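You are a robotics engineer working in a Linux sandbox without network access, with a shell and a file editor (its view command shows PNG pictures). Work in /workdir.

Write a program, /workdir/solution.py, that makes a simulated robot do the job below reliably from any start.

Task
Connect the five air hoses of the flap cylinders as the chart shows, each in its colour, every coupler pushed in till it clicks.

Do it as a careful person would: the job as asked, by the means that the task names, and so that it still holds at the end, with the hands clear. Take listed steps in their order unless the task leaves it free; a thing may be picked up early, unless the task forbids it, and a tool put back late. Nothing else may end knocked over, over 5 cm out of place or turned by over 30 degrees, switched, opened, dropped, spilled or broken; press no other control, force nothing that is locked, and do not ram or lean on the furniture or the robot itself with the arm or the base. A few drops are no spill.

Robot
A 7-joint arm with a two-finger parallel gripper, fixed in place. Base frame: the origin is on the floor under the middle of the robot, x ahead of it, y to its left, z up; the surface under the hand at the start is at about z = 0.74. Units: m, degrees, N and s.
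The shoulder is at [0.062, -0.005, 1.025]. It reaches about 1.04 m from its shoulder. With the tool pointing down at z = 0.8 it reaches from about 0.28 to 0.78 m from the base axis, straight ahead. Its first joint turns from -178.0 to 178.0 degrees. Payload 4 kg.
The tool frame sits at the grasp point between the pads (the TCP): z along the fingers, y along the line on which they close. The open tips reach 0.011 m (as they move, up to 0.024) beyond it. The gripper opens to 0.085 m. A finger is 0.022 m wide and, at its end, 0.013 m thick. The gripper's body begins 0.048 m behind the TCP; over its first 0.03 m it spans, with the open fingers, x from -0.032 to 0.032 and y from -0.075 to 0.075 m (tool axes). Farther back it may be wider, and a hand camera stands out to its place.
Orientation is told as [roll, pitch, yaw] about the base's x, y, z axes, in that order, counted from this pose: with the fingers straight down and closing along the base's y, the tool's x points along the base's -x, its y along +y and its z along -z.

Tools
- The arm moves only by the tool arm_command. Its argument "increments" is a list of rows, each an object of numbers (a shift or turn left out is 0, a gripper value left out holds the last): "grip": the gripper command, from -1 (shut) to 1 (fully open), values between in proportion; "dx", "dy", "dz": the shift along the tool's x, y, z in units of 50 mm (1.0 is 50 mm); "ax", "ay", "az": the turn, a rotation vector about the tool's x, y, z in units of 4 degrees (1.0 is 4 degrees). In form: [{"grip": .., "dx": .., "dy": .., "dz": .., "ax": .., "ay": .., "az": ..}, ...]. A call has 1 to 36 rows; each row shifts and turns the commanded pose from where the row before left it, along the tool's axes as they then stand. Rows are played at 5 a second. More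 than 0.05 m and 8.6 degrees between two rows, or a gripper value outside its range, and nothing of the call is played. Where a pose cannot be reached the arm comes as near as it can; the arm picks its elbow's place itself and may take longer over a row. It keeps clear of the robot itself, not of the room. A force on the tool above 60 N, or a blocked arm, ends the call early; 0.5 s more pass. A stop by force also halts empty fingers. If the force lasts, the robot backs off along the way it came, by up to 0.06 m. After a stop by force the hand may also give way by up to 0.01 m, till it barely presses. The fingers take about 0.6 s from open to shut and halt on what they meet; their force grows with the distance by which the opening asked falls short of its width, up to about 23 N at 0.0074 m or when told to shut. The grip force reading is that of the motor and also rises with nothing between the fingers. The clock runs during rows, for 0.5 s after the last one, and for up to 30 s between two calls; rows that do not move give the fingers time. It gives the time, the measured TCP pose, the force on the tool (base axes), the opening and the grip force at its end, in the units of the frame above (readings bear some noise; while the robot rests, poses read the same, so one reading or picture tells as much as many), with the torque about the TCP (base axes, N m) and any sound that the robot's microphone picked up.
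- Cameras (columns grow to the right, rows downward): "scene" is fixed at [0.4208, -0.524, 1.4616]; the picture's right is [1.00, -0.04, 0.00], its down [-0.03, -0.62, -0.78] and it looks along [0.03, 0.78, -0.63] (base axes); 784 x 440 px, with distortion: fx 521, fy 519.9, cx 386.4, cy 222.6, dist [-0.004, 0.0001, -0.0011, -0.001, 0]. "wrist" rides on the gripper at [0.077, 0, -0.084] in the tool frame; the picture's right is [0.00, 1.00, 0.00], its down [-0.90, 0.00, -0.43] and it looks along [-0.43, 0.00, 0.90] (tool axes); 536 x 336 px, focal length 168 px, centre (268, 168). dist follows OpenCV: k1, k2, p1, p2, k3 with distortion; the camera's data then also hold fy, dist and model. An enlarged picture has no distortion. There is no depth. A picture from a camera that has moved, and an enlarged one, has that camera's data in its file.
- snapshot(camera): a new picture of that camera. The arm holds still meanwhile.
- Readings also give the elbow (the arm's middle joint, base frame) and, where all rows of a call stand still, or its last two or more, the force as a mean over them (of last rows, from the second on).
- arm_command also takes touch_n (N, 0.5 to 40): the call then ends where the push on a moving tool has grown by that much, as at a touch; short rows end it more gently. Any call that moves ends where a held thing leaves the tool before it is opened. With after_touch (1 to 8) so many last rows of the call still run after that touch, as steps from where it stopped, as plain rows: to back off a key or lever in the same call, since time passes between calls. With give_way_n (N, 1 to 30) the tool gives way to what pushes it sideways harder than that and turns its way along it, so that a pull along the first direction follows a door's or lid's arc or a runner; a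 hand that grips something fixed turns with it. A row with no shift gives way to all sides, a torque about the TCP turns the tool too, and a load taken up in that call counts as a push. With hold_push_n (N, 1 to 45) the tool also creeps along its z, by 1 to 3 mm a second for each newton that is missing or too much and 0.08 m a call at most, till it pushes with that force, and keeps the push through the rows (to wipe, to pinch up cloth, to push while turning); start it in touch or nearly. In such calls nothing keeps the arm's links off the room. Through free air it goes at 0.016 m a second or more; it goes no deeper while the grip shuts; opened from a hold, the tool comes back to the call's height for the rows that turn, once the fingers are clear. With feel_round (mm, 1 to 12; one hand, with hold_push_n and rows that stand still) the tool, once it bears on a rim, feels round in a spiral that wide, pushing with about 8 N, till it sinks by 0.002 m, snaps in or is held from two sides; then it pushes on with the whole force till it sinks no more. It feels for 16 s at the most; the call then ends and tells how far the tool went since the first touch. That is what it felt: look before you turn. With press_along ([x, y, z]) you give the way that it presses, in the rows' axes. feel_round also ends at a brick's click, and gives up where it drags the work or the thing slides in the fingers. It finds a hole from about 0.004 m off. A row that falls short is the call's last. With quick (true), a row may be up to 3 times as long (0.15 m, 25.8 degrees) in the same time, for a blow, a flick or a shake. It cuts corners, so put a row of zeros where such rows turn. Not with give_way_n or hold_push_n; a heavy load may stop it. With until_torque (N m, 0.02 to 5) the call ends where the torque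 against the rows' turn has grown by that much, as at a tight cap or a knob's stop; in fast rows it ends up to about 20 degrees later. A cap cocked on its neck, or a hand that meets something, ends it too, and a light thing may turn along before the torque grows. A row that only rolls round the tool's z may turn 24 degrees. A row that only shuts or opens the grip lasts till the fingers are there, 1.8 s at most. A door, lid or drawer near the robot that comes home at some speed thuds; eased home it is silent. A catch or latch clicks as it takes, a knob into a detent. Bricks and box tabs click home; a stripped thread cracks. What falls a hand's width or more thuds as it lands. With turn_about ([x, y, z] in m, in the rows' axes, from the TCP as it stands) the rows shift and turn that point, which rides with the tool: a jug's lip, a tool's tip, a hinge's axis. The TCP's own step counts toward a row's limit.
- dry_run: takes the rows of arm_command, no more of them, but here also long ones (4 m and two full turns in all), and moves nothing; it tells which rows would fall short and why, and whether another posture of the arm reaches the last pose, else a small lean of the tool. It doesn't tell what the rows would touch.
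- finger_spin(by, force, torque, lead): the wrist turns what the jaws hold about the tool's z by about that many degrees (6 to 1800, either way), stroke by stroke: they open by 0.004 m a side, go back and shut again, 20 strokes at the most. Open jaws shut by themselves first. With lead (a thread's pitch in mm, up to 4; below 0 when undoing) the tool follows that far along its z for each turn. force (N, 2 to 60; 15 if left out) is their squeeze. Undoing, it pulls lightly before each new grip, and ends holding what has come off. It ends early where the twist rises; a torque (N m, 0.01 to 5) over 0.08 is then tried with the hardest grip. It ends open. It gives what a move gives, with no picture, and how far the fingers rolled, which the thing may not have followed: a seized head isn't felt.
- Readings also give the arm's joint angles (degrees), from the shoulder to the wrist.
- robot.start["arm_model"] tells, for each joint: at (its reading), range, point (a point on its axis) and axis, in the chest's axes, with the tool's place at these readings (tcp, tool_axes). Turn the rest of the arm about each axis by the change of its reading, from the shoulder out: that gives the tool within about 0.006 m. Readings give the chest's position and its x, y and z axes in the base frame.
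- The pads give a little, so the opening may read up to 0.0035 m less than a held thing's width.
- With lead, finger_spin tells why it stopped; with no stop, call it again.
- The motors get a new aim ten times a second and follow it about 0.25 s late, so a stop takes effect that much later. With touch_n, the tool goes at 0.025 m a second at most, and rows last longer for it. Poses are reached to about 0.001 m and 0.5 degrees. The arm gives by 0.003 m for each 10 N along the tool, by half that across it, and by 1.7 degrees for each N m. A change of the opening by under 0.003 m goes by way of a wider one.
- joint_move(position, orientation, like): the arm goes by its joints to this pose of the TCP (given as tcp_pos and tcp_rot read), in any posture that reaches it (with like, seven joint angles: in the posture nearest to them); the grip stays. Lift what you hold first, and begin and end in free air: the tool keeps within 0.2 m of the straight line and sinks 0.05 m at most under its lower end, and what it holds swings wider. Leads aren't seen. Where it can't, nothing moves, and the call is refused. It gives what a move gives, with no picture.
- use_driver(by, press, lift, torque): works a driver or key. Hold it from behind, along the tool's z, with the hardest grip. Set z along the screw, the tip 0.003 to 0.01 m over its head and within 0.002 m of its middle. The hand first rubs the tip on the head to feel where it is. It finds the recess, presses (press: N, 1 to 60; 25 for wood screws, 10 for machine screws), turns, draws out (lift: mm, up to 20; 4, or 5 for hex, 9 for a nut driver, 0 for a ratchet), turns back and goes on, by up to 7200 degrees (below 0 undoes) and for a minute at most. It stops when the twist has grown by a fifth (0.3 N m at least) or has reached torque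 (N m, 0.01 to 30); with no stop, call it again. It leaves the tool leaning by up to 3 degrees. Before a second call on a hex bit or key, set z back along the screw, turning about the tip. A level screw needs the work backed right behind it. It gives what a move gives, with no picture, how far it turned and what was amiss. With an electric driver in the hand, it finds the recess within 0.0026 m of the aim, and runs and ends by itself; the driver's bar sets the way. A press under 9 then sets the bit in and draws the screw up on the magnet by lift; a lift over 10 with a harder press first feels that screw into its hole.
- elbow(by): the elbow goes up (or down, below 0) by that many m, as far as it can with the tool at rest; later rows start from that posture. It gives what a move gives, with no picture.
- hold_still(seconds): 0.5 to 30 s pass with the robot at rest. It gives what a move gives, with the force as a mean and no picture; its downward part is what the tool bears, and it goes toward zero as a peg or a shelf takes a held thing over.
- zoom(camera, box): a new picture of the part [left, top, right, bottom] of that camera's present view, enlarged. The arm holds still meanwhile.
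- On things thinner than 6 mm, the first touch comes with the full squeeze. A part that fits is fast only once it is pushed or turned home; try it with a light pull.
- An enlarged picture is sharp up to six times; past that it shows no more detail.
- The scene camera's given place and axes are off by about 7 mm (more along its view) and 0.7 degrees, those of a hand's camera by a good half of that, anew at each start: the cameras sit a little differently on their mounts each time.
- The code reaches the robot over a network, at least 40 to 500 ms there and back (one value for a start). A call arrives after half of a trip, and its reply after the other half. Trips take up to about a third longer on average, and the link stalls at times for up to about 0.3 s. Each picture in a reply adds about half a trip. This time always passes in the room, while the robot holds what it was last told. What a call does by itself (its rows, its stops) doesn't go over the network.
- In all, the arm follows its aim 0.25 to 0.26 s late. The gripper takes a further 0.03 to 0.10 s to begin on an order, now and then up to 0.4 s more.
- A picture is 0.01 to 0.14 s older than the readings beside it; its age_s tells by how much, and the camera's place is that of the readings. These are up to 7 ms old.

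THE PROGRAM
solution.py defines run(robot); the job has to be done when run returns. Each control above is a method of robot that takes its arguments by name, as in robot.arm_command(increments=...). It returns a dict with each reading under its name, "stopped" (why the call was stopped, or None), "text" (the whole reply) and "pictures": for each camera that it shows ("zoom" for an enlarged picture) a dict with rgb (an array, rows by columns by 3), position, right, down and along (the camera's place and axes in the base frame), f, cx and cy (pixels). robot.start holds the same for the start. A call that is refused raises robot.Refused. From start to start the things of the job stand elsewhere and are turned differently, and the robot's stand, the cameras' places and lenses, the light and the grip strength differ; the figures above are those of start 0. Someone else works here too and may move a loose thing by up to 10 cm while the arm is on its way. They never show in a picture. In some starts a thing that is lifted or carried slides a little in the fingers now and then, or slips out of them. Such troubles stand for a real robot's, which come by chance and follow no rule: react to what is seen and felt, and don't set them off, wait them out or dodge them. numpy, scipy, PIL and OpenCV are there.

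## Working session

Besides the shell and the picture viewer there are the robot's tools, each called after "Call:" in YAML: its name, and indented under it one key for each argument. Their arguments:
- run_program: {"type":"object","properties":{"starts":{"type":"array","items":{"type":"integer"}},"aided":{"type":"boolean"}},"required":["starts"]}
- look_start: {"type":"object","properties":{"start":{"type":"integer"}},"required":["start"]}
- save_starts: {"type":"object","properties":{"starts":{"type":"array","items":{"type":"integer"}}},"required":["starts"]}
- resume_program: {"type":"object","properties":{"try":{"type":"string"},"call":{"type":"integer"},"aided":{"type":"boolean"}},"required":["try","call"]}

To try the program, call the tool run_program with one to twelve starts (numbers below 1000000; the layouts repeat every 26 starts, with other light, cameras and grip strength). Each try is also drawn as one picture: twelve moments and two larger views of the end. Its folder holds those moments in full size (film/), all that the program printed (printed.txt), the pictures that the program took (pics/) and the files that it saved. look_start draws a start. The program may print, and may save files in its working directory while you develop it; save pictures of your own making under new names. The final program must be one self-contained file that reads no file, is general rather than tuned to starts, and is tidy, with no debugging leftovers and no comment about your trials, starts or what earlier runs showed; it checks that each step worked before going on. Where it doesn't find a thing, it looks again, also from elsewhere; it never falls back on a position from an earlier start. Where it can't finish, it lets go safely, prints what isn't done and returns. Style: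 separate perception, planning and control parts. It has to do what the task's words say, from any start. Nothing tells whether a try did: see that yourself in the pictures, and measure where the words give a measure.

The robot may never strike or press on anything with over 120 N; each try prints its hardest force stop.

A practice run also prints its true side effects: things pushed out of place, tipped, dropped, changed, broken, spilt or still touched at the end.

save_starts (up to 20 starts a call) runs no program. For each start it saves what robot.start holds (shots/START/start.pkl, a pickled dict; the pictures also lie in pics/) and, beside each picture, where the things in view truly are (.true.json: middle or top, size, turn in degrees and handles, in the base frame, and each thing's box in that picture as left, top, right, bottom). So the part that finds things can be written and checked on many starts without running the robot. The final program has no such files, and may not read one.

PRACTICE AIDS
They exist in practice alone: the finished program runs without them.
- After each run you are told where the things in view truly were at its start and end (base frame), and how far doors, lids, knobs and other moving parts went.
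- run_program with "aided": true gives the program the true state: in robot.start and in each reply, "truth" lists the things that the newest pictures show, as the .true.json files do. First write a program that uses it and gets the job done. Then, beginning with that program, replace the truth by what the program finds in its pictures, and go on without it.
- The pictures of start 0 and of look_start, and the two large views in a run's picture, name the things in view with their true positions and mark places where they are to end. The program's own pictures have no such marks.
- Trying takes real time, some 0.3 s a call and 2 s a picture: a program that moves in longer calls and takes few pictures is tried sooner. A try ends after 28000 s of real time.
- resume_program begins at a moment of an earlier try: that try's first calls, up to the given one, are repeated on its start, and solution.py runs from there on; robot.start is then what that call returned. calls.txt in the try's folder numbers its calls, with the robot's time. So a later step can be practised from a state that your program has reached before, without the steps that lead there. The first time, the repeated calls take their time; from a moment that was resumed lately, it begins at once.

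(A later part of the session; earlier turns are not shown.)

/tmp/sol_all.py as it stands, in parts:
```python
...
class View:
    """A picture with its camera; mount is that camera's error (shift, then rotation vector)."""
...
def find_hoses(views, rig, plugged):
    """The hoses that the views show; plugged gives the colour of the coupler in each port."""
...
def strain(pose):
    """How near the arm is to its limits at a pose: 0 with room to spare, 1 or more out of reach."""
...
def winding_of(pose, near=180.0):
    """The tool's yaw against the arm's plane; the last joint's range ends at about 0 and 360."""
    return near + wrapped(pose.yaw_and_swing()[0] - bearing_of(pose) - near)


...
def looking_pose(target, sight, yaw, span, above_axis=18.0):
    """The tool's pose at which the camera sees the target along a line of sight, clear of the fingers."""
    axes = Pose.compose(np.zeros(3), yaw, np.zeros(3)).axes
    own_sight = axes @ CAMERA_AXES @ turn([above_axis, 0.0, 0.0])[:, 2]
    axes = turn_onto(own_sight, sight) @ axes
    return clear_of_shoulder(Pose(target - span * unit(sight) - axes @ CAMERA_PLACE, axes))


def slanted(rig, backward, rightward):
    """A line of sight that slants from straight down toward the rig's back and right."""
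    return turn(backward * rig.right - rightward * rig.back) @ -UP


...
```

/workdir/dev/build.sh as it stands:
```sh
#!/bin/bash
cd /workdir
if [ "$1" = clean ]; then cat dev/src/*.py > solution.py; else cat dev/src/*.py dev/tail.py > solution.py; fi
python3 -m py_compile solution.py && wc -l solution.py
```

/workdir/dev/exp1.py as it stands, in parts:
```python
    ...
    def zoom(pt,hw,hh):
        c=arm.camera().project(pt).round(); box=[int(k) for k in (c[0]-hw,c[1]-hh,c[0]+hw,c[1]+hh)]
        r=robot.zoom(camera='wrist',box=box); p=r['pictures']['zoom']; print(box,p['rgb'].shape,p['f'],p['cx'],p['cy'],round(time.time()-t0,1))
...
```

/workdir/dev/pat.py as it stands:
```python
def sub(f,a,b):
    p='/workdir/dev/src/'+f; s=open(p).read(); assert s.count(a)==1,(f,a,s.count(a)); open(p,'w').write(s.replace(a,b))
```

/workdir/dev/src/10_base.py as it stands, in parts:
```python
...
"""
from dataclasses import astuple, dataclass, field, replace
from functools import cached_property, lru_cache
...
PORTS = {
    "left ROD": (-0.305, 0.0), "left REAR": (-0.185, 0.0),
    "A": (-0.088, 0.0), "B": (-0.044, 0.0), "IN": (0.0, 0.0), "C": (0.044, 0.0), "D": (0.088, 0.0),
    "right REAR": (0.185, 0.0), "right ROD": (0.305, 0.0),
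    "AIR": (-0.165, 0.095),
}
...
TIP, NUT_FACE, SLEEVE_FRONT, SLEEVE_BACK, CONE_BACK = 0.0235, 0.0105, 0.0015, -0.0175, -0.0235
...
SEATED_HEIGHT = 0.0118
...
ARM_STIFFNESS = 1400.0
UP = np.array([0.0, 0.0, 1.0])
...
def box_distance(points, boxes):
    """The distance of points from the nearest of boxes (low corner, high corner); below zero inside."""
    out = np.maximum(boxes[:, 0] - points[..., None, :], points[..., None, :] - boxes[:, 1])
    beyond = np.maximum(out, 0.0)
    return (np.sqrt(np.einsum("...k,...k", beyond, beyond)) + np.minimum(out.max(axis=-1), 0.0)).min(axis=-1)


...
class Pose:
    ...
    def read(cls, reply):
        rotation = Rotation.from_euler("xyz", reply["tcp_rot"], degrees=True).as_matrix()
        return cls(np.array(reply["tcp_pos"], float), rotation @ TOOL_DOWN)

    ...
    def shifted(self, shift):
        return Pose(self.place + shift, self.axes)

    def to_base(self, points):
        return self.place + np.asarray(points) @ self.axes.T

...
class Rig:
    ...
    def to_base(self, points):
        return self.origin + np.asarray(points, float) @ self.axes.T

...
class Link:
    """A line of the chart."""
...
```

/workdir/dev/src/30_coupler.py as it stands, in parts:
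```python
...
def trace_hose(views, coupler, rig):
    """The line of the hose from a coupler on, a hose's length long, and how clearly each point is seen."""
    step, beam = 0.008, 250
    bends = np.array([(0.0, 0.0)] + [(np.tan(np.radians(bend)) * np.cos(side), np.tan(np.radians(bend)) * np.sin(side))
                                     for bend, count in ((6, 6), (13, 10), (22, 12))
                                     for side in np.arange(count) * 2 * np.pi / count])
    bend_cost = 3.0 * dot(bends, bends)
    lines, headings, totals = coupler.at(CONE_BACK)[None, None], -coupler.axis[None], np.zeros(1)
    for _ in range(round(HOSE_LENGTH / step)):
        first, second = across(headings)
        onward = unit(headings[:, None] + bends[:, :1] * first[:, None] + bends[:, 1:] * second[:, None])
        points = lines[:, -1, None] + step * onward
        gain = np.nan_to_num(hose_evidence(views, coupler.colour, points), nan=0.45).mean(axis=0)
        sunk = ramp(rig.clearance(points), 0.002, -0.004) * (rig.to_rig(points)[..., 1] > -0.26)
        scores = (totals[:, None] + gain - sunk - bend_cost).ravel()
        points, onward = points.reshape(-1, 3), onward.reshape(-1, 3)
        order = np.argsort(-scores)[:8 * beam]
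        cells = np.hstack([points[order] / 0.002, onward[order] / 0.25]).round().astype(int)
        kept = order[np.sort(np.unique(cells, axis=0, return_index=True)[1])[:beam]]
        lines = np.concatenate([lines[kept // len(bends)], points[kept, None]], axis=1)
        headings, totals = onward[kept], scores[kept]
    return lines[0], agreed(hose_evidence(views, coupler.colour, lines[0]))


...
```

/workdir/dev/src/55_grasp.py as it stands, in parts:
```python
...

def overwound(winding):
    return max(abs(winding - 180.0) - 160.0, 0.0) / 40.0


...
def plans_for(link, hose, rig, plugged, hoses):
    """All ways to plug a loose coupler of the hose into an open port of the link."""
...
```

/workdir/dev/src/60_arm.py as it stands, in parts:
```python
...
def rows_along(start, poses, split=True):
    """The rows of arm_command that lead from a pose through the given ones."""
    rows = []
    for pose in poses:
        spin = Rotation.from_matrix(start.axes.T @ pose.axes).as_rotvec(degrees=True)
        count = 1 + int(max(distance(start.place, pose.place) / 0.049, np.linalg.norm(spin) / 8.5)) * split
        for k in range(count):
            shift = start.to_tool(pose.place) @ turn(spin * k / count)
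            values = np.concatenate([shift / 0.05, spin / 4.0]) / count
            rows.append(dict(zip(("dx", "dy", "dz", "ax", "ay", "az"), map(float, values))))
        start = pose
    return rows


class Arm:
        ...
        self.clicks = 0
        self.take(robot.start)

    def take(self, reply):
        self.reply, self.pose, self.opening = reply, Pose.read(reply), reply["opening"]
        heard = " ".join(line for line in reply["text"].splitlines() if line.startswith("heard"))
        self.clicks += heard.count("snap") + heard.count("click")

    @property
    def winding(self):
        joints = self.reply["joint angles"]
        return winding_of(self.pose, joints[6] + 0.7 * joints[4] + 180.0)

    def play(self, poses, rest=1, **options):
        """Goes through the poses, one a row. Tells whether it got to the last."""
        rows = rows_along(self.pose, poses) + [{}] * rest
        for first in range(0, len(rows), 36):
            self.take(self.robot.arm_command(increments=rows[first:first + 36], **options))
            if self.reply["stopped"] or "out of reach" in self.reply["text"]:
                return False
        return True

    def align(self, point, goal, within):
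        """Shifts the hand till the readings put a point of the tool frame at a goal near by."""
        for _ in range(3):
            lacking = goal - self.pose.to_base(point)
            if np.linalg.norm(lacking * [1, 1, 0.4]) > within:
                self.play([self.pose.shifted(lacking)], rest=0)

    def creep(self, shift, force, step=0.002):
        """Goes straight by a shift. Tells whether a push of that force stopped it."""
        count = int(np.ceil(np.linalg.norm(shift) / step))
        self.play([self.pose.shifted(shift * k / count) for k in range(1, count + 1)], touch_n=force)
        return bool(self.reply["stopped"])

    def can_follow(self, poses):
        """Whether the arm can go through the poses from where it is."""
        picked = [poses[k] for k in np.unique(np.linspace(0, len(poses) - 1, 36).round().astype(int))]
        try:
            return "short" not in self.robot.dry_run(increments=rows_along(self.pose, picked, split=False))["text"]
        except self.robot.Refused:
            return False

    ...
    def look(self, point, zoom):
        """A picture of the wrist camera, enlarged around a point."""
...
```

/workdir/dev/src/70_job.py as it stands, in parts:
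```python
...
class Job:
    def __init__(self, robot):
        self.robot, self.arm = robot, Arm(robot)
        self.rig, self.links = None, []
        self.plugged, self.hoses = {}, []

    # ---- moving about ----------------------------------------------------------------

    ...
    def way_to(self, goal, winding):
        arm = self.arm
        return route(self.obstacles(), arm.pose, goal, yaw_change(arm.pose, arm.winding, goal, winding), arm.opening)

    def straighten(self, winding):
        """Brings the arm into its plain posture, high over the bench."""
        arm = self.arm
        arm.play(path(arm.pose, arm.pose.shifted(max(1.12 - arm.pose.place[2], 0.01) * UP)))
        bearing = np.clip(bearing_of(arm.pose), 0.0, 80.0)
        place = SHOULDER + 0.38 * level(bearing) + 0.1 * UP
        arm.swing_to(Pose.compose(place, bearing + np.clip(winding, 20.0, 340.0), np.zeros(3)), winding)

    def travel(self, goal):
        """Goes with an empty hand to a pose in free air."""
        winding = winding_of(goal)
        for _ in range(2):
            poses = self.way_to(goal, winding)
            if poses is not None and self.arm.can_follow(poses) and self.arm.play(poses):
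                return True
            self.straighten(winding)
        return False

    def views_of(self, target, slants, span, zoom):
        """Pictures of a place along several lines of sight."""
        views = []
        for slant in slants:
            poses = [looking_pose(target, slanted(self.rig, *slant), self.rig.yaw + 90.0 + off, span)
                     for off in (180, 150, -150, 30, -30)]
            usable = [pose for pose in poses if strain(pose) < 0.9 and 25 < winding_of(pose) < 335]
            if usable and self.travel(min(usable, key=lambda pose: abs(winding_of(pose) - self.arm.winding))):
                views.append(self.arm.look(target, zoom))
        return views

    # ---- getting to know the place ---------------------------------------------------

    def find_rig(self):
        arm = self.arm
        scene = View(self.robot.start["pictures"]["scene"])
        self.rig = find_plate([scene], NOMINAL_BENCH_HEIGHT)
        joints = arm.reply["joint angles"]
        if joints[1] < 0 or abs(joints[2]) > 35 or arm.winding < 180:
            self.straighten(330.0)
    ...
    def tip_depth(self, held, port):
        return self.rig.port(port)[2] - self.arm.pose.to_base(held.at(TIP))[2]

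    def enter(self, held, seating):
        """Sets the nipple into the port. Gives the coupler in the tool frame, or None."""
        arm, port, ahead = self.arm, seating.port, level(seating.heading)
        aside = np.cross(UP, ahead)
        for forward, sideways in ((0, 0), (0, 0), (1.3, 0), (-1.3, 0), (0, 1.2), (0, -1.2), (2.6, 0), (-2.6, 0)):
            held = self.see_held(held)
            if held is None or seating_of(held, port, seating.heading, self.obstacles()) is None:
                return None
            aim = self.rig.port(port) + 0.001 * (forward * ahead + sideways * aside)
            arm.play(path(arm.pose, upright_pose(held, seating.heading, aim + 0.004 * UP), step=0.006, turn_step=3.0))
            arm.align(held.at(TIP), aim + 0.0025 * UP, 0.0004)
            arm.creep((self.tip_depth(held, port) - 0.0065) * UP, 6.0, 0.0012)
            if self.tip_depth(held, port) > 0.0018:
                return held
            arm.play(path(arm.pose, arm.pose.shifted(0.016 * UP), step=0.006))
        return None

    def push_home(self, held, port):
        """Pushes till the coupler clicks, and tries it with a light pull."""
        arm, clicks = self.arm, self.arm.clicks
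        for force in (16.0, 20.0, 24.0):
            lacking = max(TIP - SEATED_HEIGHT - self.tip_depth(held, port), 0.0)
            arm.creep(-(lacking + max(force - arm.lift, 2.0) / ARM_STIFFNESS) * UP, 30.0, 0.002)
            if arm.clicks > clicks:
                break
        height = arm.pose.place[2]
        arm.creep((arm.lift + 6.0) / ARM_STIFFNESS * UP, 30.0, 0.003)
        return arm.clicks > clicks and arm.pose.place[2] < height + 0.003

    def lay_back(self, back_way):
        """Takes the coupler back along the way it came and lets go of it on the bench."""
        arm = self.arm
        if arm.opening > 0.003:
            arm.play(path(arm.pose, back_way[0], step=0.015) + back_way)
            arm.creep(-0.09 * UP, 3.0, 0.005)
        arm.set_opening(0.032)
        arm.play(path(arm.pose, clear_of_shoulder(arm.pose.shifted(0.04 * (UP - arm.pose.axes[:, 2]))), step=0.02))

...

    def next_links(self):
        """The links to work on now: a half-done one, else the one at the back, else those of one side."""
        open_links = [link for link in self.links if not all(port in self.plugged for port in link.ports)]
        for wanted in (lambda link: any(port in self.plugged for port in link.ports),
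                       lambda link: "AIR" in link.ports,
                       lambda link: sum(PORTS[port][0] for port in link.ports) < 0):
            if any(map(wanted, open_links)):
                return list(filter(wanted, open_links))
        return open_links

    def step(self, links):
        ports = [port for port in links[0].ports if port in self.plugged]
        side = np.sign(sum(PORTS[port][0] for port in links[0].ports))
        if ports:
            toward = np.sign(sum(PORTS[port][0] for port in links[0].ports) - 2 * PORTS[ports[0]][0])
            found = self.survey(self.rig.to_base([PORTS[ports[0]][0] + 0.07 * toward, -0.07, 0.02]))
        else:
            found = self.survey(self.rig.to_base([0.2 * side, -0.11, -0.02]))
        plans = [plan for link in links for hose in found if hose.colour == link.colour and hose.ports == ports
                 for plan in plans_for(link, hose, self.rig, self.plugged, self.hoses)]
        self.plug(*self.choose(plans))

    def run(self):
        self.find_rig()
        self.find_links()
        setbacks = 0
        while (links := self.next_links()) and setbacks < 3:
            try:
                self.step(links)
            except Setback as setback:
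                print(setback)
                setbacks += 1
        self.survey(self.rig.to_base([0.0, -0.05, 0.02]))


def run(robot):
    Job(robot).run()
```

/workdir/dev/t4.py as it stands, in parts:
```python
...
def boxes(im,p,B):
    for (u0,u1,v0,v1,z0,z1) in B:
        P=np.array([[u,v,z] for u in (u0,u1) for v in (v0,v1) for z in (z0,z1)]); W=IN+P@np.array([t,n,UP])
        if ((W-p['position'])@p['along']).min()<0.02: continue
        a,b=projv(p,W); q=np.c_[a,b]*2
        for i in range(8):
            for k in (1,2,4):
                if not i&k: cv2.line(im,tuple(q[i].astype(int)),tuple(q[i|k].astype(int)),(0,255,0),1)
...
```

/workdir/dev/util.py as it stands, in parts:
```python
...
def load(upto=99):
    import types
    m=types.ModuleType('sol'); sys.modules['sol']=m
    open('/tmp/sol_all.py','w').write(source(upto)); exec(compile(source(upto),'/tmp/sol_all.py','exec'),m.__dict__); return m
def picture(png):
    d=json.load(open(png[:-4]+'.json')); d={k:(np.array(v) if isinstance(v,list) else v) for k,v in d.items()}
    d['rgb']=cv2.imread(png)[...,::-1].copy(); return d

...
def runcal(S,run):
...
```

View /workdir/runs/012_start0/film.png

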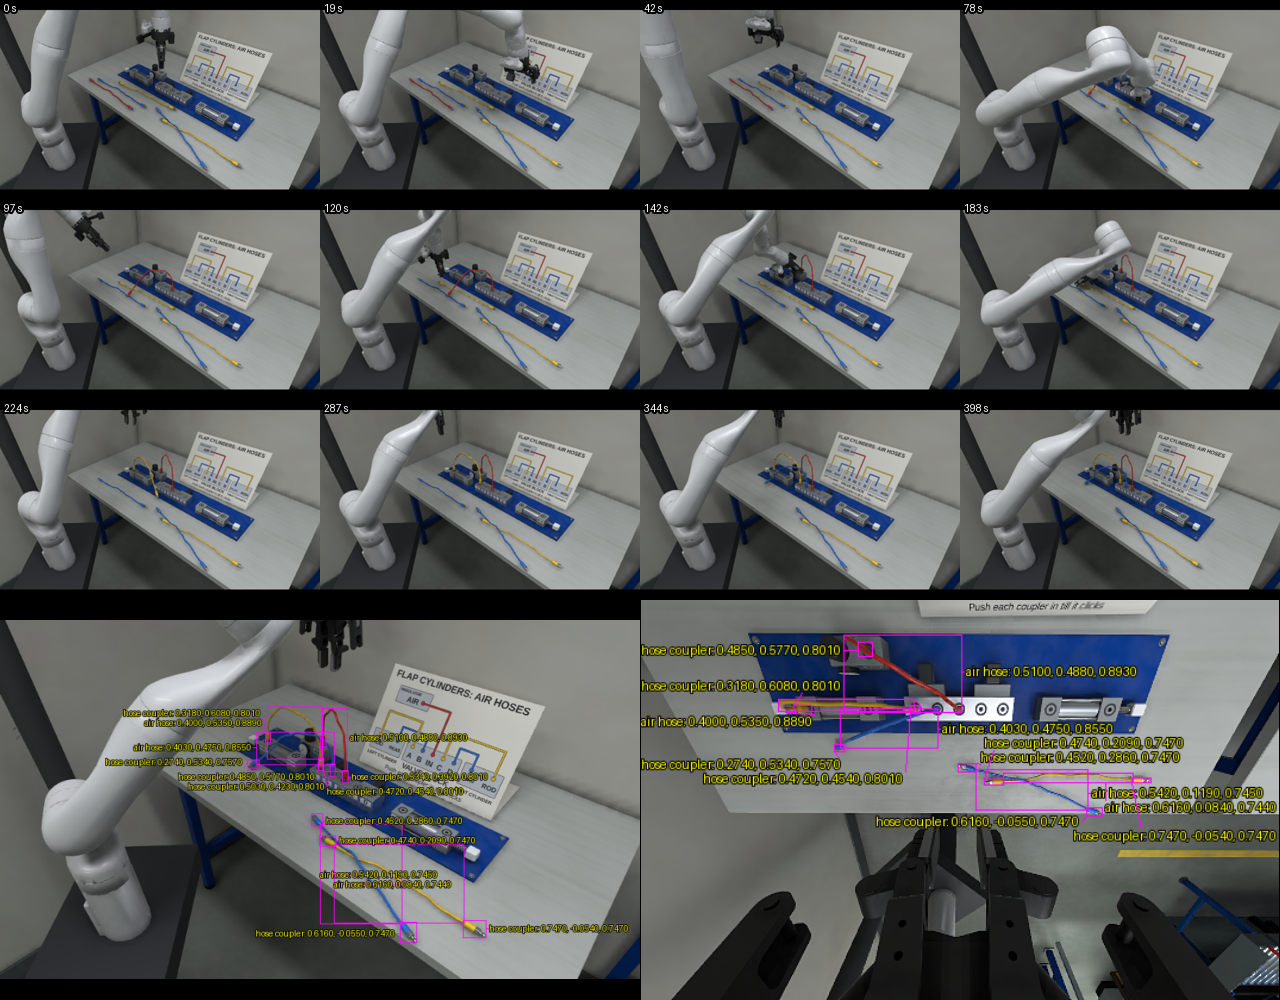

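```bash
cd /workdir; awk '/^\[17[7-9] |^\[18[0-9] |^\[19[0-9] |^\[200 /,/choose SETBACK/' runs/012_start0/log.txt | head -40 | cut -c1-260 | sed 's/arm_command//'; echo; echo START4; awk '/^\[4[0-9] /,/^\[95 /' runs/012_start4/log.txt | grep -v '^      ' | head -64 | cut -c1-220 | sed 's/arm_command//; s/stopped in row.*/STOP/'
```

```text
[177 317s]    .  6 {'touch_n': 30.0} [0.4922, 0.4076, 0.8169] [1.0, -48.0, 55.0] F [1.6, 4.4, -7.6] op 0.0141 j [-2.0, 65.0, -60.0, 120.0, -34.0, -40.0, -101.0] 
[177 317s] push_home cpu 0.0 True
[178 318s]    .  1 {} [0.4921, 0.4076, 0.8169] [1.0, -48.0, 55.0] F [-0.1, -0.7, -0.5] op 0.0258 j [-2.0, 65.0, -60.0, 120.0, -34.0, -40.0, -101.0] 
[179 320s]    .  6 {} [0.472, 0.3772, 0.8537] [-0.0, -48.0, 55.0] F [0.2, 0.0, 0.0] op 0.0258 j [-7.0, 58.0, -63.0, 126.0, -36.0, -39.0, -102.0] 
[180 320s]    . dry_run
[181 326s]    .  22 {} [0.1869, 0.3995, 1.0613] [8.0, 36.0, -161.0] F [-0.4, 0.6, 0.4] op 0.0258 j [57.0, 24.0, -59.0, 98.0, -126.0, -89.0, 69.0] 
[182 326s]    . zoom
[183 326s]    . dry_run
[184 330s]    .  19 {} [0.4133, 0.3164, 1.1236] [6.0, -22.0, 75.0] F [-0.1, -1.0, 0.3] op 0.0258 j [-12.0, 23.0, -63.0, 80.0, -176.0, -72.0, 30.0] 
[185 330s]    . zoom
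[186 330s]    . dry_run
[187 335s]    .  18 {} [0.3728, 0.4382, 1.1421] [4.0, 0.0, -164.0] F [0.3, 0.2, 0.3] op 0.0258 j [39.0, 47.0, -71.0, 36.0, -128.0, -118.0, 120.0] 
[188 335s]    . zoom
[188 335s] survey cpu 7.5 
      red n=43 ports=['IN', 'AIR'] 
      blue n=43 ports=['B'] [-0.284, -0.084, -0.033] ax [-0.74, -0.3, -0.6] err_mm [0.1, -0.8, -0.4] tilt 47 mine 53.4
      blue n=35 ports=[] [0.018, -0.134, -0.043] ax [-0.95, 0.3, -0.11] err_mm [-0.0, -1.7, -0.0] tilt 91 mine 83.6
      yellow n=43 ports=['left ROD', 'A'] 
      yellow n=25 ports=[] [0.092, -0.171, -0.039] ax [-0.98, 0.01, 0.19] err_mm [4.1, -3.5, 3.4] tilt 90 mine 101.0
[189 335s]    . dry_run would fall short: row 9, 10, 11, 12, 13, 14, 15, 16, 17, 18, 19, 20, 21, 22, 23, 24, 25, 26, 27, 28, 29, 30, 31, 32, 33, 34, 35, 36 (row 9: joint 6, 7 at its end (1 is at the shoulder); short by 0.012
[190 335s]    . dry_run would fall short: row 9, 10, 11, 12, 13, 14, 15, 16, 17, 18, 19, 20, 21, 22, 23, 24, 25, 26, 27, 28, 29, 30, 31, 32, 33, 34, 35, 36 (row 9: joint 6, 7 at its end (1 is at the shoulder); short by 0.012
[191 335s]    . dry_run would fall short: row 9, 10, 11, 12, 13, 14, 15, 16, 17, 18, 19, 20, 21, 22, 23, 24, 25, 26, 27, 28, 29, 30, 31, 32, 33, 34, 35, 36 (row 9: joint 7 at its end (1 is at the shoulder); short by 0.007 m 
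[192 335s]    . dry_run would fall short: row 10, 11, 12, 13, 14, 15, 16, 17, 18, 19, 20, 21, 22, 23, 24, 25, 26, 27, 28, 29, 30, 31, 32, 33, 34, 35, 36 (row 10: joint 6, 7 at its end (1 is at the shoulder); short by 0.023 m
[193 335s]    . dry_run would fall short: row 9, 10, 11, 12, 13, 14, 15, 16, 17, 18, 19, 20, 21, 22, 23, 24, 25, 26, 27, 28, 29, 30, 31, 32, 33, 34, 35, 36 (row 9: joint 6, 7 at its end (1 is at the shoulder); short by 0.007
[194 335s]    . dry_run would fall short: row 9, 10, 11, 12, 13, 14, 15, 16, 17, 18, 19, 20, 21, 22, 23, 24, 25, 26, 27, 28, 29, 30, 31, 32, 33, 34, 35, 36 (row 9: joint 6, 7 at its end (1 is at the shoulder); short by 0.004
[195 335s]    . dry_run would fall short: row 9, 10, 11, 12, 13, 14, 15, 16, 17, 18, 19, 20, 21, 22, 23, 24, 25, 26, 27, 28, 29, 30, 31, 32, 33, 34, 35, 36 (row 9: joint 6, 7 at its end (1 is at the shoulder); short by 0.027
[196 335s]    . dry_run would fall short: row 9, 10, 11, 12, 13, 14, 15, 16, 17, 18, 19, 20, 21, 22, 23, 24, 25, 26, 27, 28, 29, 30, 31, 32, 33, 34, 35, 36 (row 9: joint 6, 7 at its end (1 is at the shoulder); short by 0.017
[197 335s]    . dry_run would fall short: row 9, 10, 11, 12, 13, 14, 15, 16, 17, 18, 19, 20, 21, 22, 23, 24, 25, 26, 27, 28, 29, 30, 31, 32, 33, 34, 35, 36 (row 9: joint 6, 7 at its end (1 is at the shoulder); short by 0.007
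[198 335s]    . dry_run would fall short: row 10, 11, 12, 13, 14, 15, 16, 17, 18, 19, 20, 21, 22, 23, 24, 25, 26, 27, 28, 29, 30, 31, 32, 33, 34, 35, 36 (row 10: joint 6, 7 at its end (1 is at the shoulder); short by 0.016 m
[199 335s]    . dry_run would fall short: row 9, 10, 11, 12, 13, 14, 15, 16, 17, 18, 19, 20, 21, 22, 23, 24, 25, 26, 27, 28, 29, 30, 31, 32, 33, 34, 35, 36 (row 9: joint 7 at its end (1 is at the shoulder); short by 0.013 m 
[200 335s]    . dry_run would fall short: row 9, 10, 11, 12, 13, 14, 15, 16, 17, 18, 19, 20, 21, 22, 23, 24, 25, 26, 27, 28, 29, 30, 31, 32, 33, 34, 35, 36 (row 9: joint 6, 7 at its end (1 is at the shoulder); short by 0.027
[200 335s] choose SETBACK no way to take a coupler and bring it to its port

START4
[40 72s]    .  8 {} [0.2631, 0.2619, 0.8746] [0.0, 43.0, 134.0] F [-0.6, 0.4, -0.1] op 0.0139 j [83.0, 36.0, 2.0, 111.0, 34.0, 67.0, -151.0] 
[41 72s]    . zoom
[41 72s] see_held cpu 0.1 [-0.86, -0.17, 25.25] yaw/pivot [0.16, 43.0] err_mm [-0.4, -0.1, -0.4] tilt 90 mine 90.1
[42 78s]    .  23 {} [0.4672, 0.375, 0.842] [-0.0, -47.0, 105.0] F [-0.1, -0.1, 0.0] op 0.0139 j [-8.0, 58.0, -45.0, 96.0, -19.0, 33.0, -78.0] 
[43 78s]    . zoom
[43 78s] see_held cpu 0.2 [-0.94, -0.17, 25.42] yaw/pivot [-0.01, 41.16] err_mm [-0.6, 1.7, 0.4] tilt 1 mine 1.7
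[44 80s]    .  4 {} [0.4695, 0.3731, 0.8334] [0.0, -49.0, 105.0] F [0.8, -0.1, 0.6] op 0.0139 j [-9.0, 60.0, -46.0, 96.0, -19.0, 33.0, -76.0] 
[45 81s]    .  1 {} [0.4677, 0.3741, 0.8319] [0.0, -49.0, 105.0] F [0.5, 0.0, -1.1] op 0.0139 j [-9.0, 60.0, -46.0, 96.0, -20.0, 32.0, -76.0] 
[46 82s]    .  1 {} [0.4691, 0.3728, 0.8319] [0.0, -49.0, 105.0] F [0.6, 0.3, -0.9] op 0.0139 j [-9.0, 60.0, -46.0, 96.0, -19.0, 33.0, -76.0] 
[47 83s]    .  1 {} [0.4677, 0.3725, 0.8315] [0.0, -49.0, 105.0] F [0.1, 0.9, -0.8] op 0.0139 j [-9.0, 60.0, -46.0, 96.0, -20.0, 32.0, -76.0] 
[48 85s]    .  9 {'touch_n': 6.0} [0.4682, 0.3725, 0.8251] [0.0, -49.0, 105.0] F [0.0, -1.2, 4.9] op 0.0139 j [-9.0, 61.0, -46.0, 96.0, -19.0, 32.0, -75.0] 
[48 85s] enter cpu 0.2 depth 0.0043
[49 88s]    .  9 {'touch_n': 30.0} [0.4681, 0.3738, 0.8164] [-0.0, -50.0, 105.0] F [-1.6, -1.1, 16.7] op 0.0139 j [-9.0, 63.0, -46.0, 96.0, -19.0, 31.0, -74.0]  heard: snap
[50 90s]    .  7 {'touch_n': 30.0} [0.4677, 0.3744, 0.8194] [0.0, -48.0, 105.0] F [1.5, 3.5, -10.4] op 0.0139 j [-9.0, 62.0, -46.0, 96.0, -18.0, 31.0, -76.0] 
[50 90s] push_home cpu 0.0 False
[51 96s]    .  27 {} [0.264, 0.2603, 0.8794] [-0.0, 43.0, 134.0] F [0.1, 0.9, -0.3] op 0.0139 j [82.0, 35.0, 0.0, 111.0, 35.0, 68.0, -152.0]  heard: pop
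[52 100s]    .  19 {'touch_n': 3.0} [0.2647, 0.2598, 0.7879] [-0.0, 43.0, 134.0] F [0.3, 0.4, -0.3] op 0.0139 j [84.0, 47.0, 3.0, 113.0, 38.0, 56.0, -160.0] 
[53 102s]    .  1 {} [0.2647, 0.2598, 0.788] [-0.0, 43.0, 134.0] F [0.4, -1.0, -0.3] op 0.0319 j [84.0, 47.0, 3.0, 113.0, 38.0, 56.0, -160.0] 
[54 103s]    .  6 {} [0.2458, 0.2797, 0.8576] [-0.0, 43.0, 134.0] F [-0.3, 0.0, -0.5] op 0.0319 j [85.0, 39.0, 1.0, 109.0, 34.0, 67.0, -154.0] 
[55 103s]    . dry_run
[56 106s]    .  10 {} [0.0277, 0.432, 1.0229] [8.0, 36.0, -162.0] F [-0.4, 0.4, -0.3] op 0.0319 j [94.0, 31.0, -37.0, 88.0, 47.0, 93.0, -124.0] 
[57 106s]    . zoom
[58 106s]    . dry_run
[59 110s]    .  8 {} [0.1745, 0.2814, 1.045] [-30.0, 15.0, -173.0] F [0.0, 0.7, -0.6] op 0.0319 j [-1.0, 55.0, -142.0, 132.0, 62.0, 89.0, -139.0] 
[60 110s]    . zoom
[61 110s]    . dry_run
[62 113s]    .  8 {} [0.2139, 0.4715, 1.1007] [4.0, 0.0, -164.0] F [0.4, -0.3, -0.4] op 0.0319 j [44.0, 48.0, -84.0, 58.0, 50.0, 111.0, -90.0] 
[63 113s]    . zoom
[63 113s] survey cpu 6.9 
[64 113s]    . dry_run
[64 113s] choose cpu 0.3 87 plans: red->IN from [-0.029, -0.239, -0.043] lean 45.0 op 0.032 tilt 44 heading 60 wind 47->86 cost 2.00 (0.15, 0.64)
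[65 125s]    .  1 {} [0.2142, 0.4713, 1.1006] [4.0, 0.0, -164.0] F [-0.3, 0.6, 0.1] op 0.0319 j [44.0, 48.0, -84.0, 58.0, 51.0, 111.0, -90.0] 
[66 128s]    .  12 {} [0.1989, 0.2248, 0.8543] [0.0, 44.0, 127.0] F [-0.3, -0.1, -1.0] op 0.0319 j [72.0, 41.0, -24.0, 115.0, 38.0, 75.0, -176.0] 
[67 128s]    . zoom
[68 130s]    .  6 {} [0.259, 0.2641, 0.8041] [0.0, 44.0, 127.0] F [0.5, 0.2, 0.2] op 0.0319 j [78.0, 48.0, -4.0, 108.0, 37.0, 65.0, -163.0] 
[69 130s]    . zoom
[69 130s] sight_coupler cpu 0.2 moved [-0.0, 0.8, -0.9] 3.5 deg err_mm [1.0, 0.1, -0.7] tilt 87 mine 86.0
[70 132s]    .  4 {} [0.2619, 0.2598, 0.7843] [-0.0, 41.0, 127.0] F [0.0, 0.1, 0.0] op 0.0319 j [76.0, 48.0, -4.0, 110.0, 38.0, 59.0, -163.0] 
[71 134s]    .  6 {'touch_n': 4.0} [0.2636, 0.2572, 0.7656] [0.0, 41.0, 127.0] F [-0.6, -1.1, 0.6] op 0.0319 j [80.0, 50.0, 1.0, 111.0, 36.0, 55.0, -162.0] 
[72 135s]    .  1 {} [0.2636, 0.2573, 0.7657] [-0.0, 41.0, 127.0] F [-0.2, 0.3, 0.7] op 0.0137 j [80.0, 50.0, 1.0, 111.0, 36.0, 55.0, -162.0] 
[72 135s] take cpu 0.5 [-0.06, -0.23, 25.67] yaw/pivot [-0.06, 45.14]
[73 137s]    .  8 {} [0.2628, 0.2582, 0.8748] [0.0, 41.0, 127.0] F [-0.8, 0.2, -0.8] op 0.0137 j [79.0, 36.0, 0.0, 109.0, 32.0, 69.0, -153.0] 
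[74 137s]    . zoom
[74 137s] see_held cpu 0.2 [-0.29, -0.15, 25.62] yaw/pivot [0.02, 43.29] err_mm [0.0, 0.1, -0.7] tilt 88 mine 87.8
[75 143s]    .  23 {} [0.4684, 0.3747, 0.8424] [0.0, -47.0, 105.0] F [0.1, 0.2, -0.7] op 0.0137 j [-7.0, 57.0, -43.0, 96.0, -21.0, 34.0, -77.0] 
[76 143s]    . zoom
[76 143s] see_held cpu 0.1 [-0.41, -0.17, 25.78] yaw/pivot [-0.12, 41.6] err_mm [-0.4, 1.2, 0.0] tilt 1 mine 1.6
[77 145s]    .  4 {} [0.4687, 0.3729, 0.834] [0.0, -48.0, 105.0] F [-0.5, 0.9, 0.1] op 0.0137 j [-8.0, 59.0, -44.0, 96.0, -21.0, 33.0, -75.0] 
[78 146s]    .  1 {} [0.4688, 0.3731, 0.833] [0.0, -48.0, 105.0] F [-0.1, -0.5, -0.5] op 0.0137 j [-8.0, 59.0, -44.0, 96.0, -21.0, 33.0, -75.0] 
[79 147s]    .  1 {} [0.4685, 0.3742, 0.8328] [0.0, -48.0, 105.0] F [-0.1, 0.4, -0.3] op 0.0137 j [-8.0, 59.0, -44.0, 96.0, -21.0, 33.0, -75.0] 
[80 148s]    .  1 {} [0.4688, 0.3731, 0.8327] [0.0, -48.0, 105.0] F [-0.1, -0.4, -0.7] op 0.0137 j [-8.0, 59.0, -44.0, 96.0, -21.0, 33.0, -75.0] 
[81 150s]    .  9 {'touch_n': 6.0} [0.4682, 0.373, 0.8261] [0.0, -48.0, 105.0] F [-0.9, -0.5, 4.2] op 0.0137 j [-8.0, 60.0, -44.0, 96.0, -21.0, 32.0, -74.0] 
[81 150s] enter cpu 0.2 depth 0.0041
[82 153s]    .  10 {'touch_n': 30.0} [0.4682, 0.3737, 0.8173] [-0.0, -49.0, 105.0] F [-1.1, -2.4, 18.5] op 0.0137 j [-8.0, 62.0, -44.0, 96.0, -21.0, 32.0, -73.0]  heard: snap
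[83 155s]    .  7 {'touch_n': 30.0} [0.4679, 0.374, 0.8194] [0.0, -48.0, 105.0] F [1.6, 5.6, -10.4] op 0.0137 j [-8.0, 60.0, -44.0, 96.0, -22.0, 32.0, -74.0] 
[83 155s] push_home cpu 0.0 True
[84 156s]    .  1 {} [0.4678, 0.374, 0.8194] [0.0, -48.0, 105.0] F [-1.1, 0.0, 0.5] op 0.0264 j [-8.0, 60.0, -44.0, 96.0, -22.0, 32.0, -74.0] 
[85 158s]    .  6 {} [0.4776, 0.3386, 0.8549] [0.0, -47.0, 105.0] F [0.3, 0.1, 1.1] op 0.0264 j [-11.0, 55.0, -43.0, 96.0, -21.0, 38.0, -74.0] 
[86 158s]    . dry_run
[87 163s]    .  18 {} [0.1472, 0.3678, 1.0621] [8.0, 37.0, -161.0] F [0.1, 0.4, 0.1] op 0.0264 j [72.0, 15.0, -42.0, 103.0, 46.0, 83.0, -111.0] 
[88 163s]    . zoom
[89 163s]    . dry_run
[90 168s]    .  19 {} [0.374, 0.2843, 1.1238] [6.0, -21.0, 74.0] F [-0.2, -0.3, -0.2] op 0.0264 j [26.0, 6.0, -2.0, 90.0, -20.0, 75.0, -128.0] 
[91 168s]    . zoom
```

```bash
cd /workdir/dev; python3 - <<'E'
from pat import sub
s=open('src/60_arm.py').read()
s=s.replace('''        for _ in range(3):
            lacking = goal - self.pose.to_base(point)
            if np.linalg.norm(lacking * [1, 1, 0.4]) > within:
                self.play([self.pose.shifted(lacking)], rest=0)
''','''        for gain in (0.8, 0.6, 0.6):
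            lacking = goal - self.pose.to_base(point)
            if np.linalg.norm(lacking * [1, 1, 0.4]) > within:
                self.play([self.pose.shifted(gain * lacking)])
''')
s=s.replace('''    def play(''','''    @property
    def plain(self):
        """Whether the elbow is up and the wrist bent the usual way."""
        joints = self.reply["joint angles"]
        return abs(joints[2]) < 75 and abs(joints[4]) < 100 and joints[5] > 0

    def play(''')
open('src/60_arm.py','w').write(s)
s=open('src/70_job.py').read()
a=s.index('    def travel'); b=s.index('    # ---- getting to know')
s=s[:a]+'''    def travel(self, goal):
        """Goes with an empty hand to a pose in free air."""
        winding = winding_of(goal)
        for fresh in (False, True):
            if fresh:
                self.straighten(winding)
            poses = self.way_to(goal, winding)
            if poses is not None and self.arm.can_follow(poses) and self.arm.play(poses) and (fresh or self.arm.plain):
                return True
        return False

    def views_of(self, target, slants, span, zoom):
        """Pictures of a place along several lines of sight."""
        tours = [[looking_pose(target, slanted(self.rig, *slant), self.rig.yaw + 90.0 + off, span) for slant in slants]
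                 for off in range(-150, 181, 30)]
        tour = min(tours, key=lambda poses: abs(winding_of(poses[0]) - self.arm.winding) / 150.0
                   + sum(4 * strain(pose) ** 2 + (4 * overwound(winding_of(pose), 130.0)) ** 2 for pose in poses))
        return [self.arm.look(target, zoom) for pose in tour if self.travel(pose)]

'''+s[b:]
s=s.replace("aim + 0.0025 * UP, 0.0004)","aim + 0.0025 * UP, 0.0006)")
a=s.index('    def push_home'); b=s.index('    def lay_back')
s=s[:a]+'''    def push_home(self, held, port):
        """Pushes till the coupler clicks."""
        arm, clicks = self.arm, self.arm.clicks
        for force in (16.0, 20.0, 24.0):
            lacking = max(TIP - SEATED_HEIGHT - self.tip_depth(held, port), 0.0)
            arm.creep(-(lacking + max(force - arm.lift, 2.0) / ARM_STIFFNESS) * UP, 30.0, 0.002)
            if arm.clicks > clicks:
                return True
        return False

'''+s[b:]
a=s.index('    def next_links'); b=s.index('    def step')
s=s[:a]+'''    def next_links(self):
        """The links to work on now: a half-done one, else the one at the back, else those of one side."""
        open_links = [link for link in self.links if not all(port in self.plugged for port in link.ports)
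                      and self.setbacks[link] < 3]
        for wanted in (lambda link: any(port in self.plugged for port in link.ports),
                       lambda link: "AIR" in link.ports,
                       lambda link: sum(PORTS[port][0] for port in link.ports) < 0):
            if any(map(wanted, open_links)):
                return list(filter(wanted, open_links))
        return open_links

'''+s[b:]
s=s.replace('''        setbacks = 0
        while (links := self.next_links()) and setbacks < 3:
''','''        while (links := self.next_links()) and self.setbacks.total() < 8:
''').replace("                setbacks += 1\n","                self.setbacks[links[0]] += 1\n").replace("        self.plugged, self.hoses = {}, []\n","        self.plugged, self.hoses = {}, []\n        self.setbacks = Counter()\n")
open('src/70_job.py','w').write(s)
sub('10_base.py','from dataclasses','from collections import Counter\nfrom dataclasses')
sub('55_grasp.py','''def overwound(winding):
    return max(abs(winding - 180.0) - 160.0, 0.0) / 40.0''','''def overwound(winding, free=160.0):
    return max(abs(winding - 180.0) - free, 0.0) / 40.0''')
E
cat > t14.py <<'E'
from util import *
import time,cProfile,pstats
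S=load(); from sol import *
rig,m,tint=runcal(S,'012_start0')
fs=sorted(glob.glob('/workdir/runs/012_start0/pics/*zoom.png')); print([f[-12:-9] for f in fs])
vs=[View(picture(f),m,tint) for f in fs[7:10]]
def go():
    t0=time.process_time(); w=time.time(); hs=find_hoses(vs,rig,{}); print(time.process_time()-t0,time.time()-w)
    t0=time.process_time(); w=time.time(); ps=[plans_for(Link('red',('IN','AIR')),h,rig,{},hs) for h in hs if h.colour=='red']; print(time.process_time()-t0,time.time()-w)
cProfile.run('go()','/tmp/prof'); pstats.Stats('/tmp/prof').sort_stats('cumtime').print_stats(28)
E
python3 t14.py | cut -c1-150; grep -c . /dev/null; grep -n 'choose\|survey' -A1 ../runs/012_start0/log.txt | grep -A1 'survey cpu\|choose' | head -0
```

```text
['003', '007', '011', '014', '018', '021', '025', '029', '032', '036', '041', '044', '053', '056', '071', '074', '078', '084', '086', '092', '095', '1
7.635074736 7.653700828552246
3.5616206659999996 3.638376474380493
Mon Dec 21 08:49:08 2026    /tmp/prof

         717949 function calls (717079 primitive calls) in 11.289 seconds

   Ordered by: cumulative time
   List reduced from 310 to 28 due to restriction <28>

   ncalls  tottime  percall  cumtime  percall filename:lineno(function)
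        1    0.000    0.000   11.293   11.293 {built-in method builtins.exec}
        1    0.000    0.000   11.292   11.292 <string>:1(<module>)
        1    0.000    0.000   11.292   11.292 /workdir/dev/t14.py:7(go)
        1    0.000    0.000    7.654    7.654 /tmp/sol_all.py:782(find_hoses)
        5    0.357    0.071    6.427    1.285 /tmp/sol_all.py:752(trace_hose)
     5736    2.798    0.000    5.292    0.001 /tmp/sol_all.py:116(box_distance)
     2168    0.181    0.000    5.198    0.002 /tmp/sol_all.py:201(clearance)
        1    0.005    0.005    3.638    3.638 /tmp/sol_all.py:1137(plans_for)
      240    0.004    0.000    3.283    0.014 /tmp/sol_all.py:1160(<genexpr>)
      228    0.032    0.000    3.272    0.014 /tmp/sol_all.py:1075(seating_of)
      892    0.232    0.000    2.713    0.003 /tmp/sol_all.py:873(room)
    29039    2.151    0.000    2.151    0.000 {method 'reduce' of 'numpy.ufunc' objects}
     5997    0.025    0.000    1.767    0.000 {method 'max' of 'numpy.ndarray' objects}
        3    0.003    0.001    1.225    0.408 /tmp/sol_all.py:591(find_couplers)
      215    0.073    0.000    1.053    0.005 /tmp/sol_all.py:742(hose_evidence)
      420    0.984    0.002    0.984    0.002 {method 'argsort' of 'numpy.ndarray' objects}
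       11    0.008    0.001    0.609    0.055 /tmp/sol_all.py:675(fit_coupler)
      909    0.540    0.001    0.541    0.001 /tmp/sol_all.py:289(project)
      684    0.053    0.000    0.456    0.001 /tmp/sol_all.py:1055(upright_pose)
     5901    0.449    0.000    0.449    0.000 {built-in method numpy._core._multiarray_umath.c_einsum}
     1554    0.049    0.000    0.432    0.000 /tmp/sol_all.py:351(sample)
       24    0.114    0.005    0.365    0.015 /tmp/sol_all.py:543(coupler_likeness)
     1935    0.005    0.000    0.355    0.000 /tmp/sol_all.py:747(<genexpr>)


0
```

```bash
cd /workdir/dev; python3 - <<'E'
from pat import sub
sub('10_base.py','''    out = np.maximum(boxes[:, 0] - points[..., None, :], points[..., None, :] - boxes[:, 1])
    beyond = np.maximum(out, 0.0)
    return (np.sqrt(np.einsum("...k,...k", beyond, beyond)) + np.minimum(out.max(axis=-1), 0.0)).min(axis=-1)
''','''    flat, boxes = np.float32(points.reshape(-1, 3).T.copy()), np.float32(boxes)[..., None]
    x, y, z = (np.maximum(boxes[:, 0, k] - flat[k], flat[k] - boxes[:, 1, k]) for k in range(3))
    outside = np.sqrt(np.maximum(x, 0) ** 2 + np.maximum(y, 0) ** 2 + np.maximum(z, 0) ** 2)
    return (outside + np.minimum(np.maximum(np.maximum(x, y), z), 0)).min(axis=0).reshape(points.shape[:-1])
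''')
sub('30_coupler.py','''        cells = np.hstack([points[order] / 0.002, onward[order] / 0.25]).round().astype(int)
        kept = order[np.sort(np.unique(cells, axis=0, return_index=True)[1])[:beam]]
''','''        cells = np.hstack([points[order] / 0.002, onward[order] / 0.25]).round().astype(int) @ 1009 ** np.arange(6)
        kept = order[np.sort(np.unique(cells, return_index=True)[1])[:beam]]
''')
E
python3 t14.py | cut -c1-150 | sed -n '2,30p'; ./build.sh
```

```text
3.9031560830000003 3.9535257816314697
2.231614733 2.274268865585327
Mon Dec 21 08:49:25 2026    /tmp/prof

         684151 function calls (683281 primitive calls) in 6.225 seconds

   Ordered by: cumulative time
   List reduced from 304 to 28 due to restriction <28>

   ncalls  tottime  percall  cumtime  percall filename:lineno(function)
        1    0.000    0.000    6.229    6.229 {built-in method builtins.exec}
        1    0.001    0.001    6.229    6.229 <string>:1(<module>)
        1    0.000    0.000    6.228    6.228 /workdir/dev/t14.py:7(go)
        1    0.001    0.001    3.953    3.953 /tmp/sol_all.py:783(find_hoses)
        5    0.400    0.080    2.569    0.514 /tmp/sol_all.py:753(trace_hose)
        1    0.005    0.005    2.274    2.274 /tmp/sol_all.py:1138(plans_for)
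      240    0.004    0.000    2.018    0.008 /tmp/sol_all.py:1161(<genexpr>)
      228    0.028    0.000    2.006    0.009 /tmp/sol_all.py:1076(seating_of)
      892    0.200    0.000    1.386    0.002 /tmp/sol_all.py:874(room)
        3    0.003    0.001    1.382    0.461 /tmp/sol_all.py:592(find_couplers)
      215    0.090    0.000    1.184    0.006 /tmp/sol_all.py:743(hose_evidence)
     5736    0.582    0.000    1.093    0.000 /tmp/sol_all.py:116(box_distance)
     2168    0.067    0.000    0.907    0.000 /tmp/sol_all.py:202(clearance)
       11    0.010    0.001    0.744    0.068 /tmp/sol_all.py:676(fit_coupler)
      909    0.571    0.001    0.572    0.001 /tmp/sol_all.py:290(project)
     1554    0.060    0.000    0.520    0.000 /tmp/sol_all.py:352(sample)
      684    0.053    0.000    0.455    0.001 /tmp/sol_all.py:1056(upright_pose)
     1935    0.007    0.000    0.426    0.000 /tmp/sol_all.py:748(<genexpr>)
1645 solution.py
```

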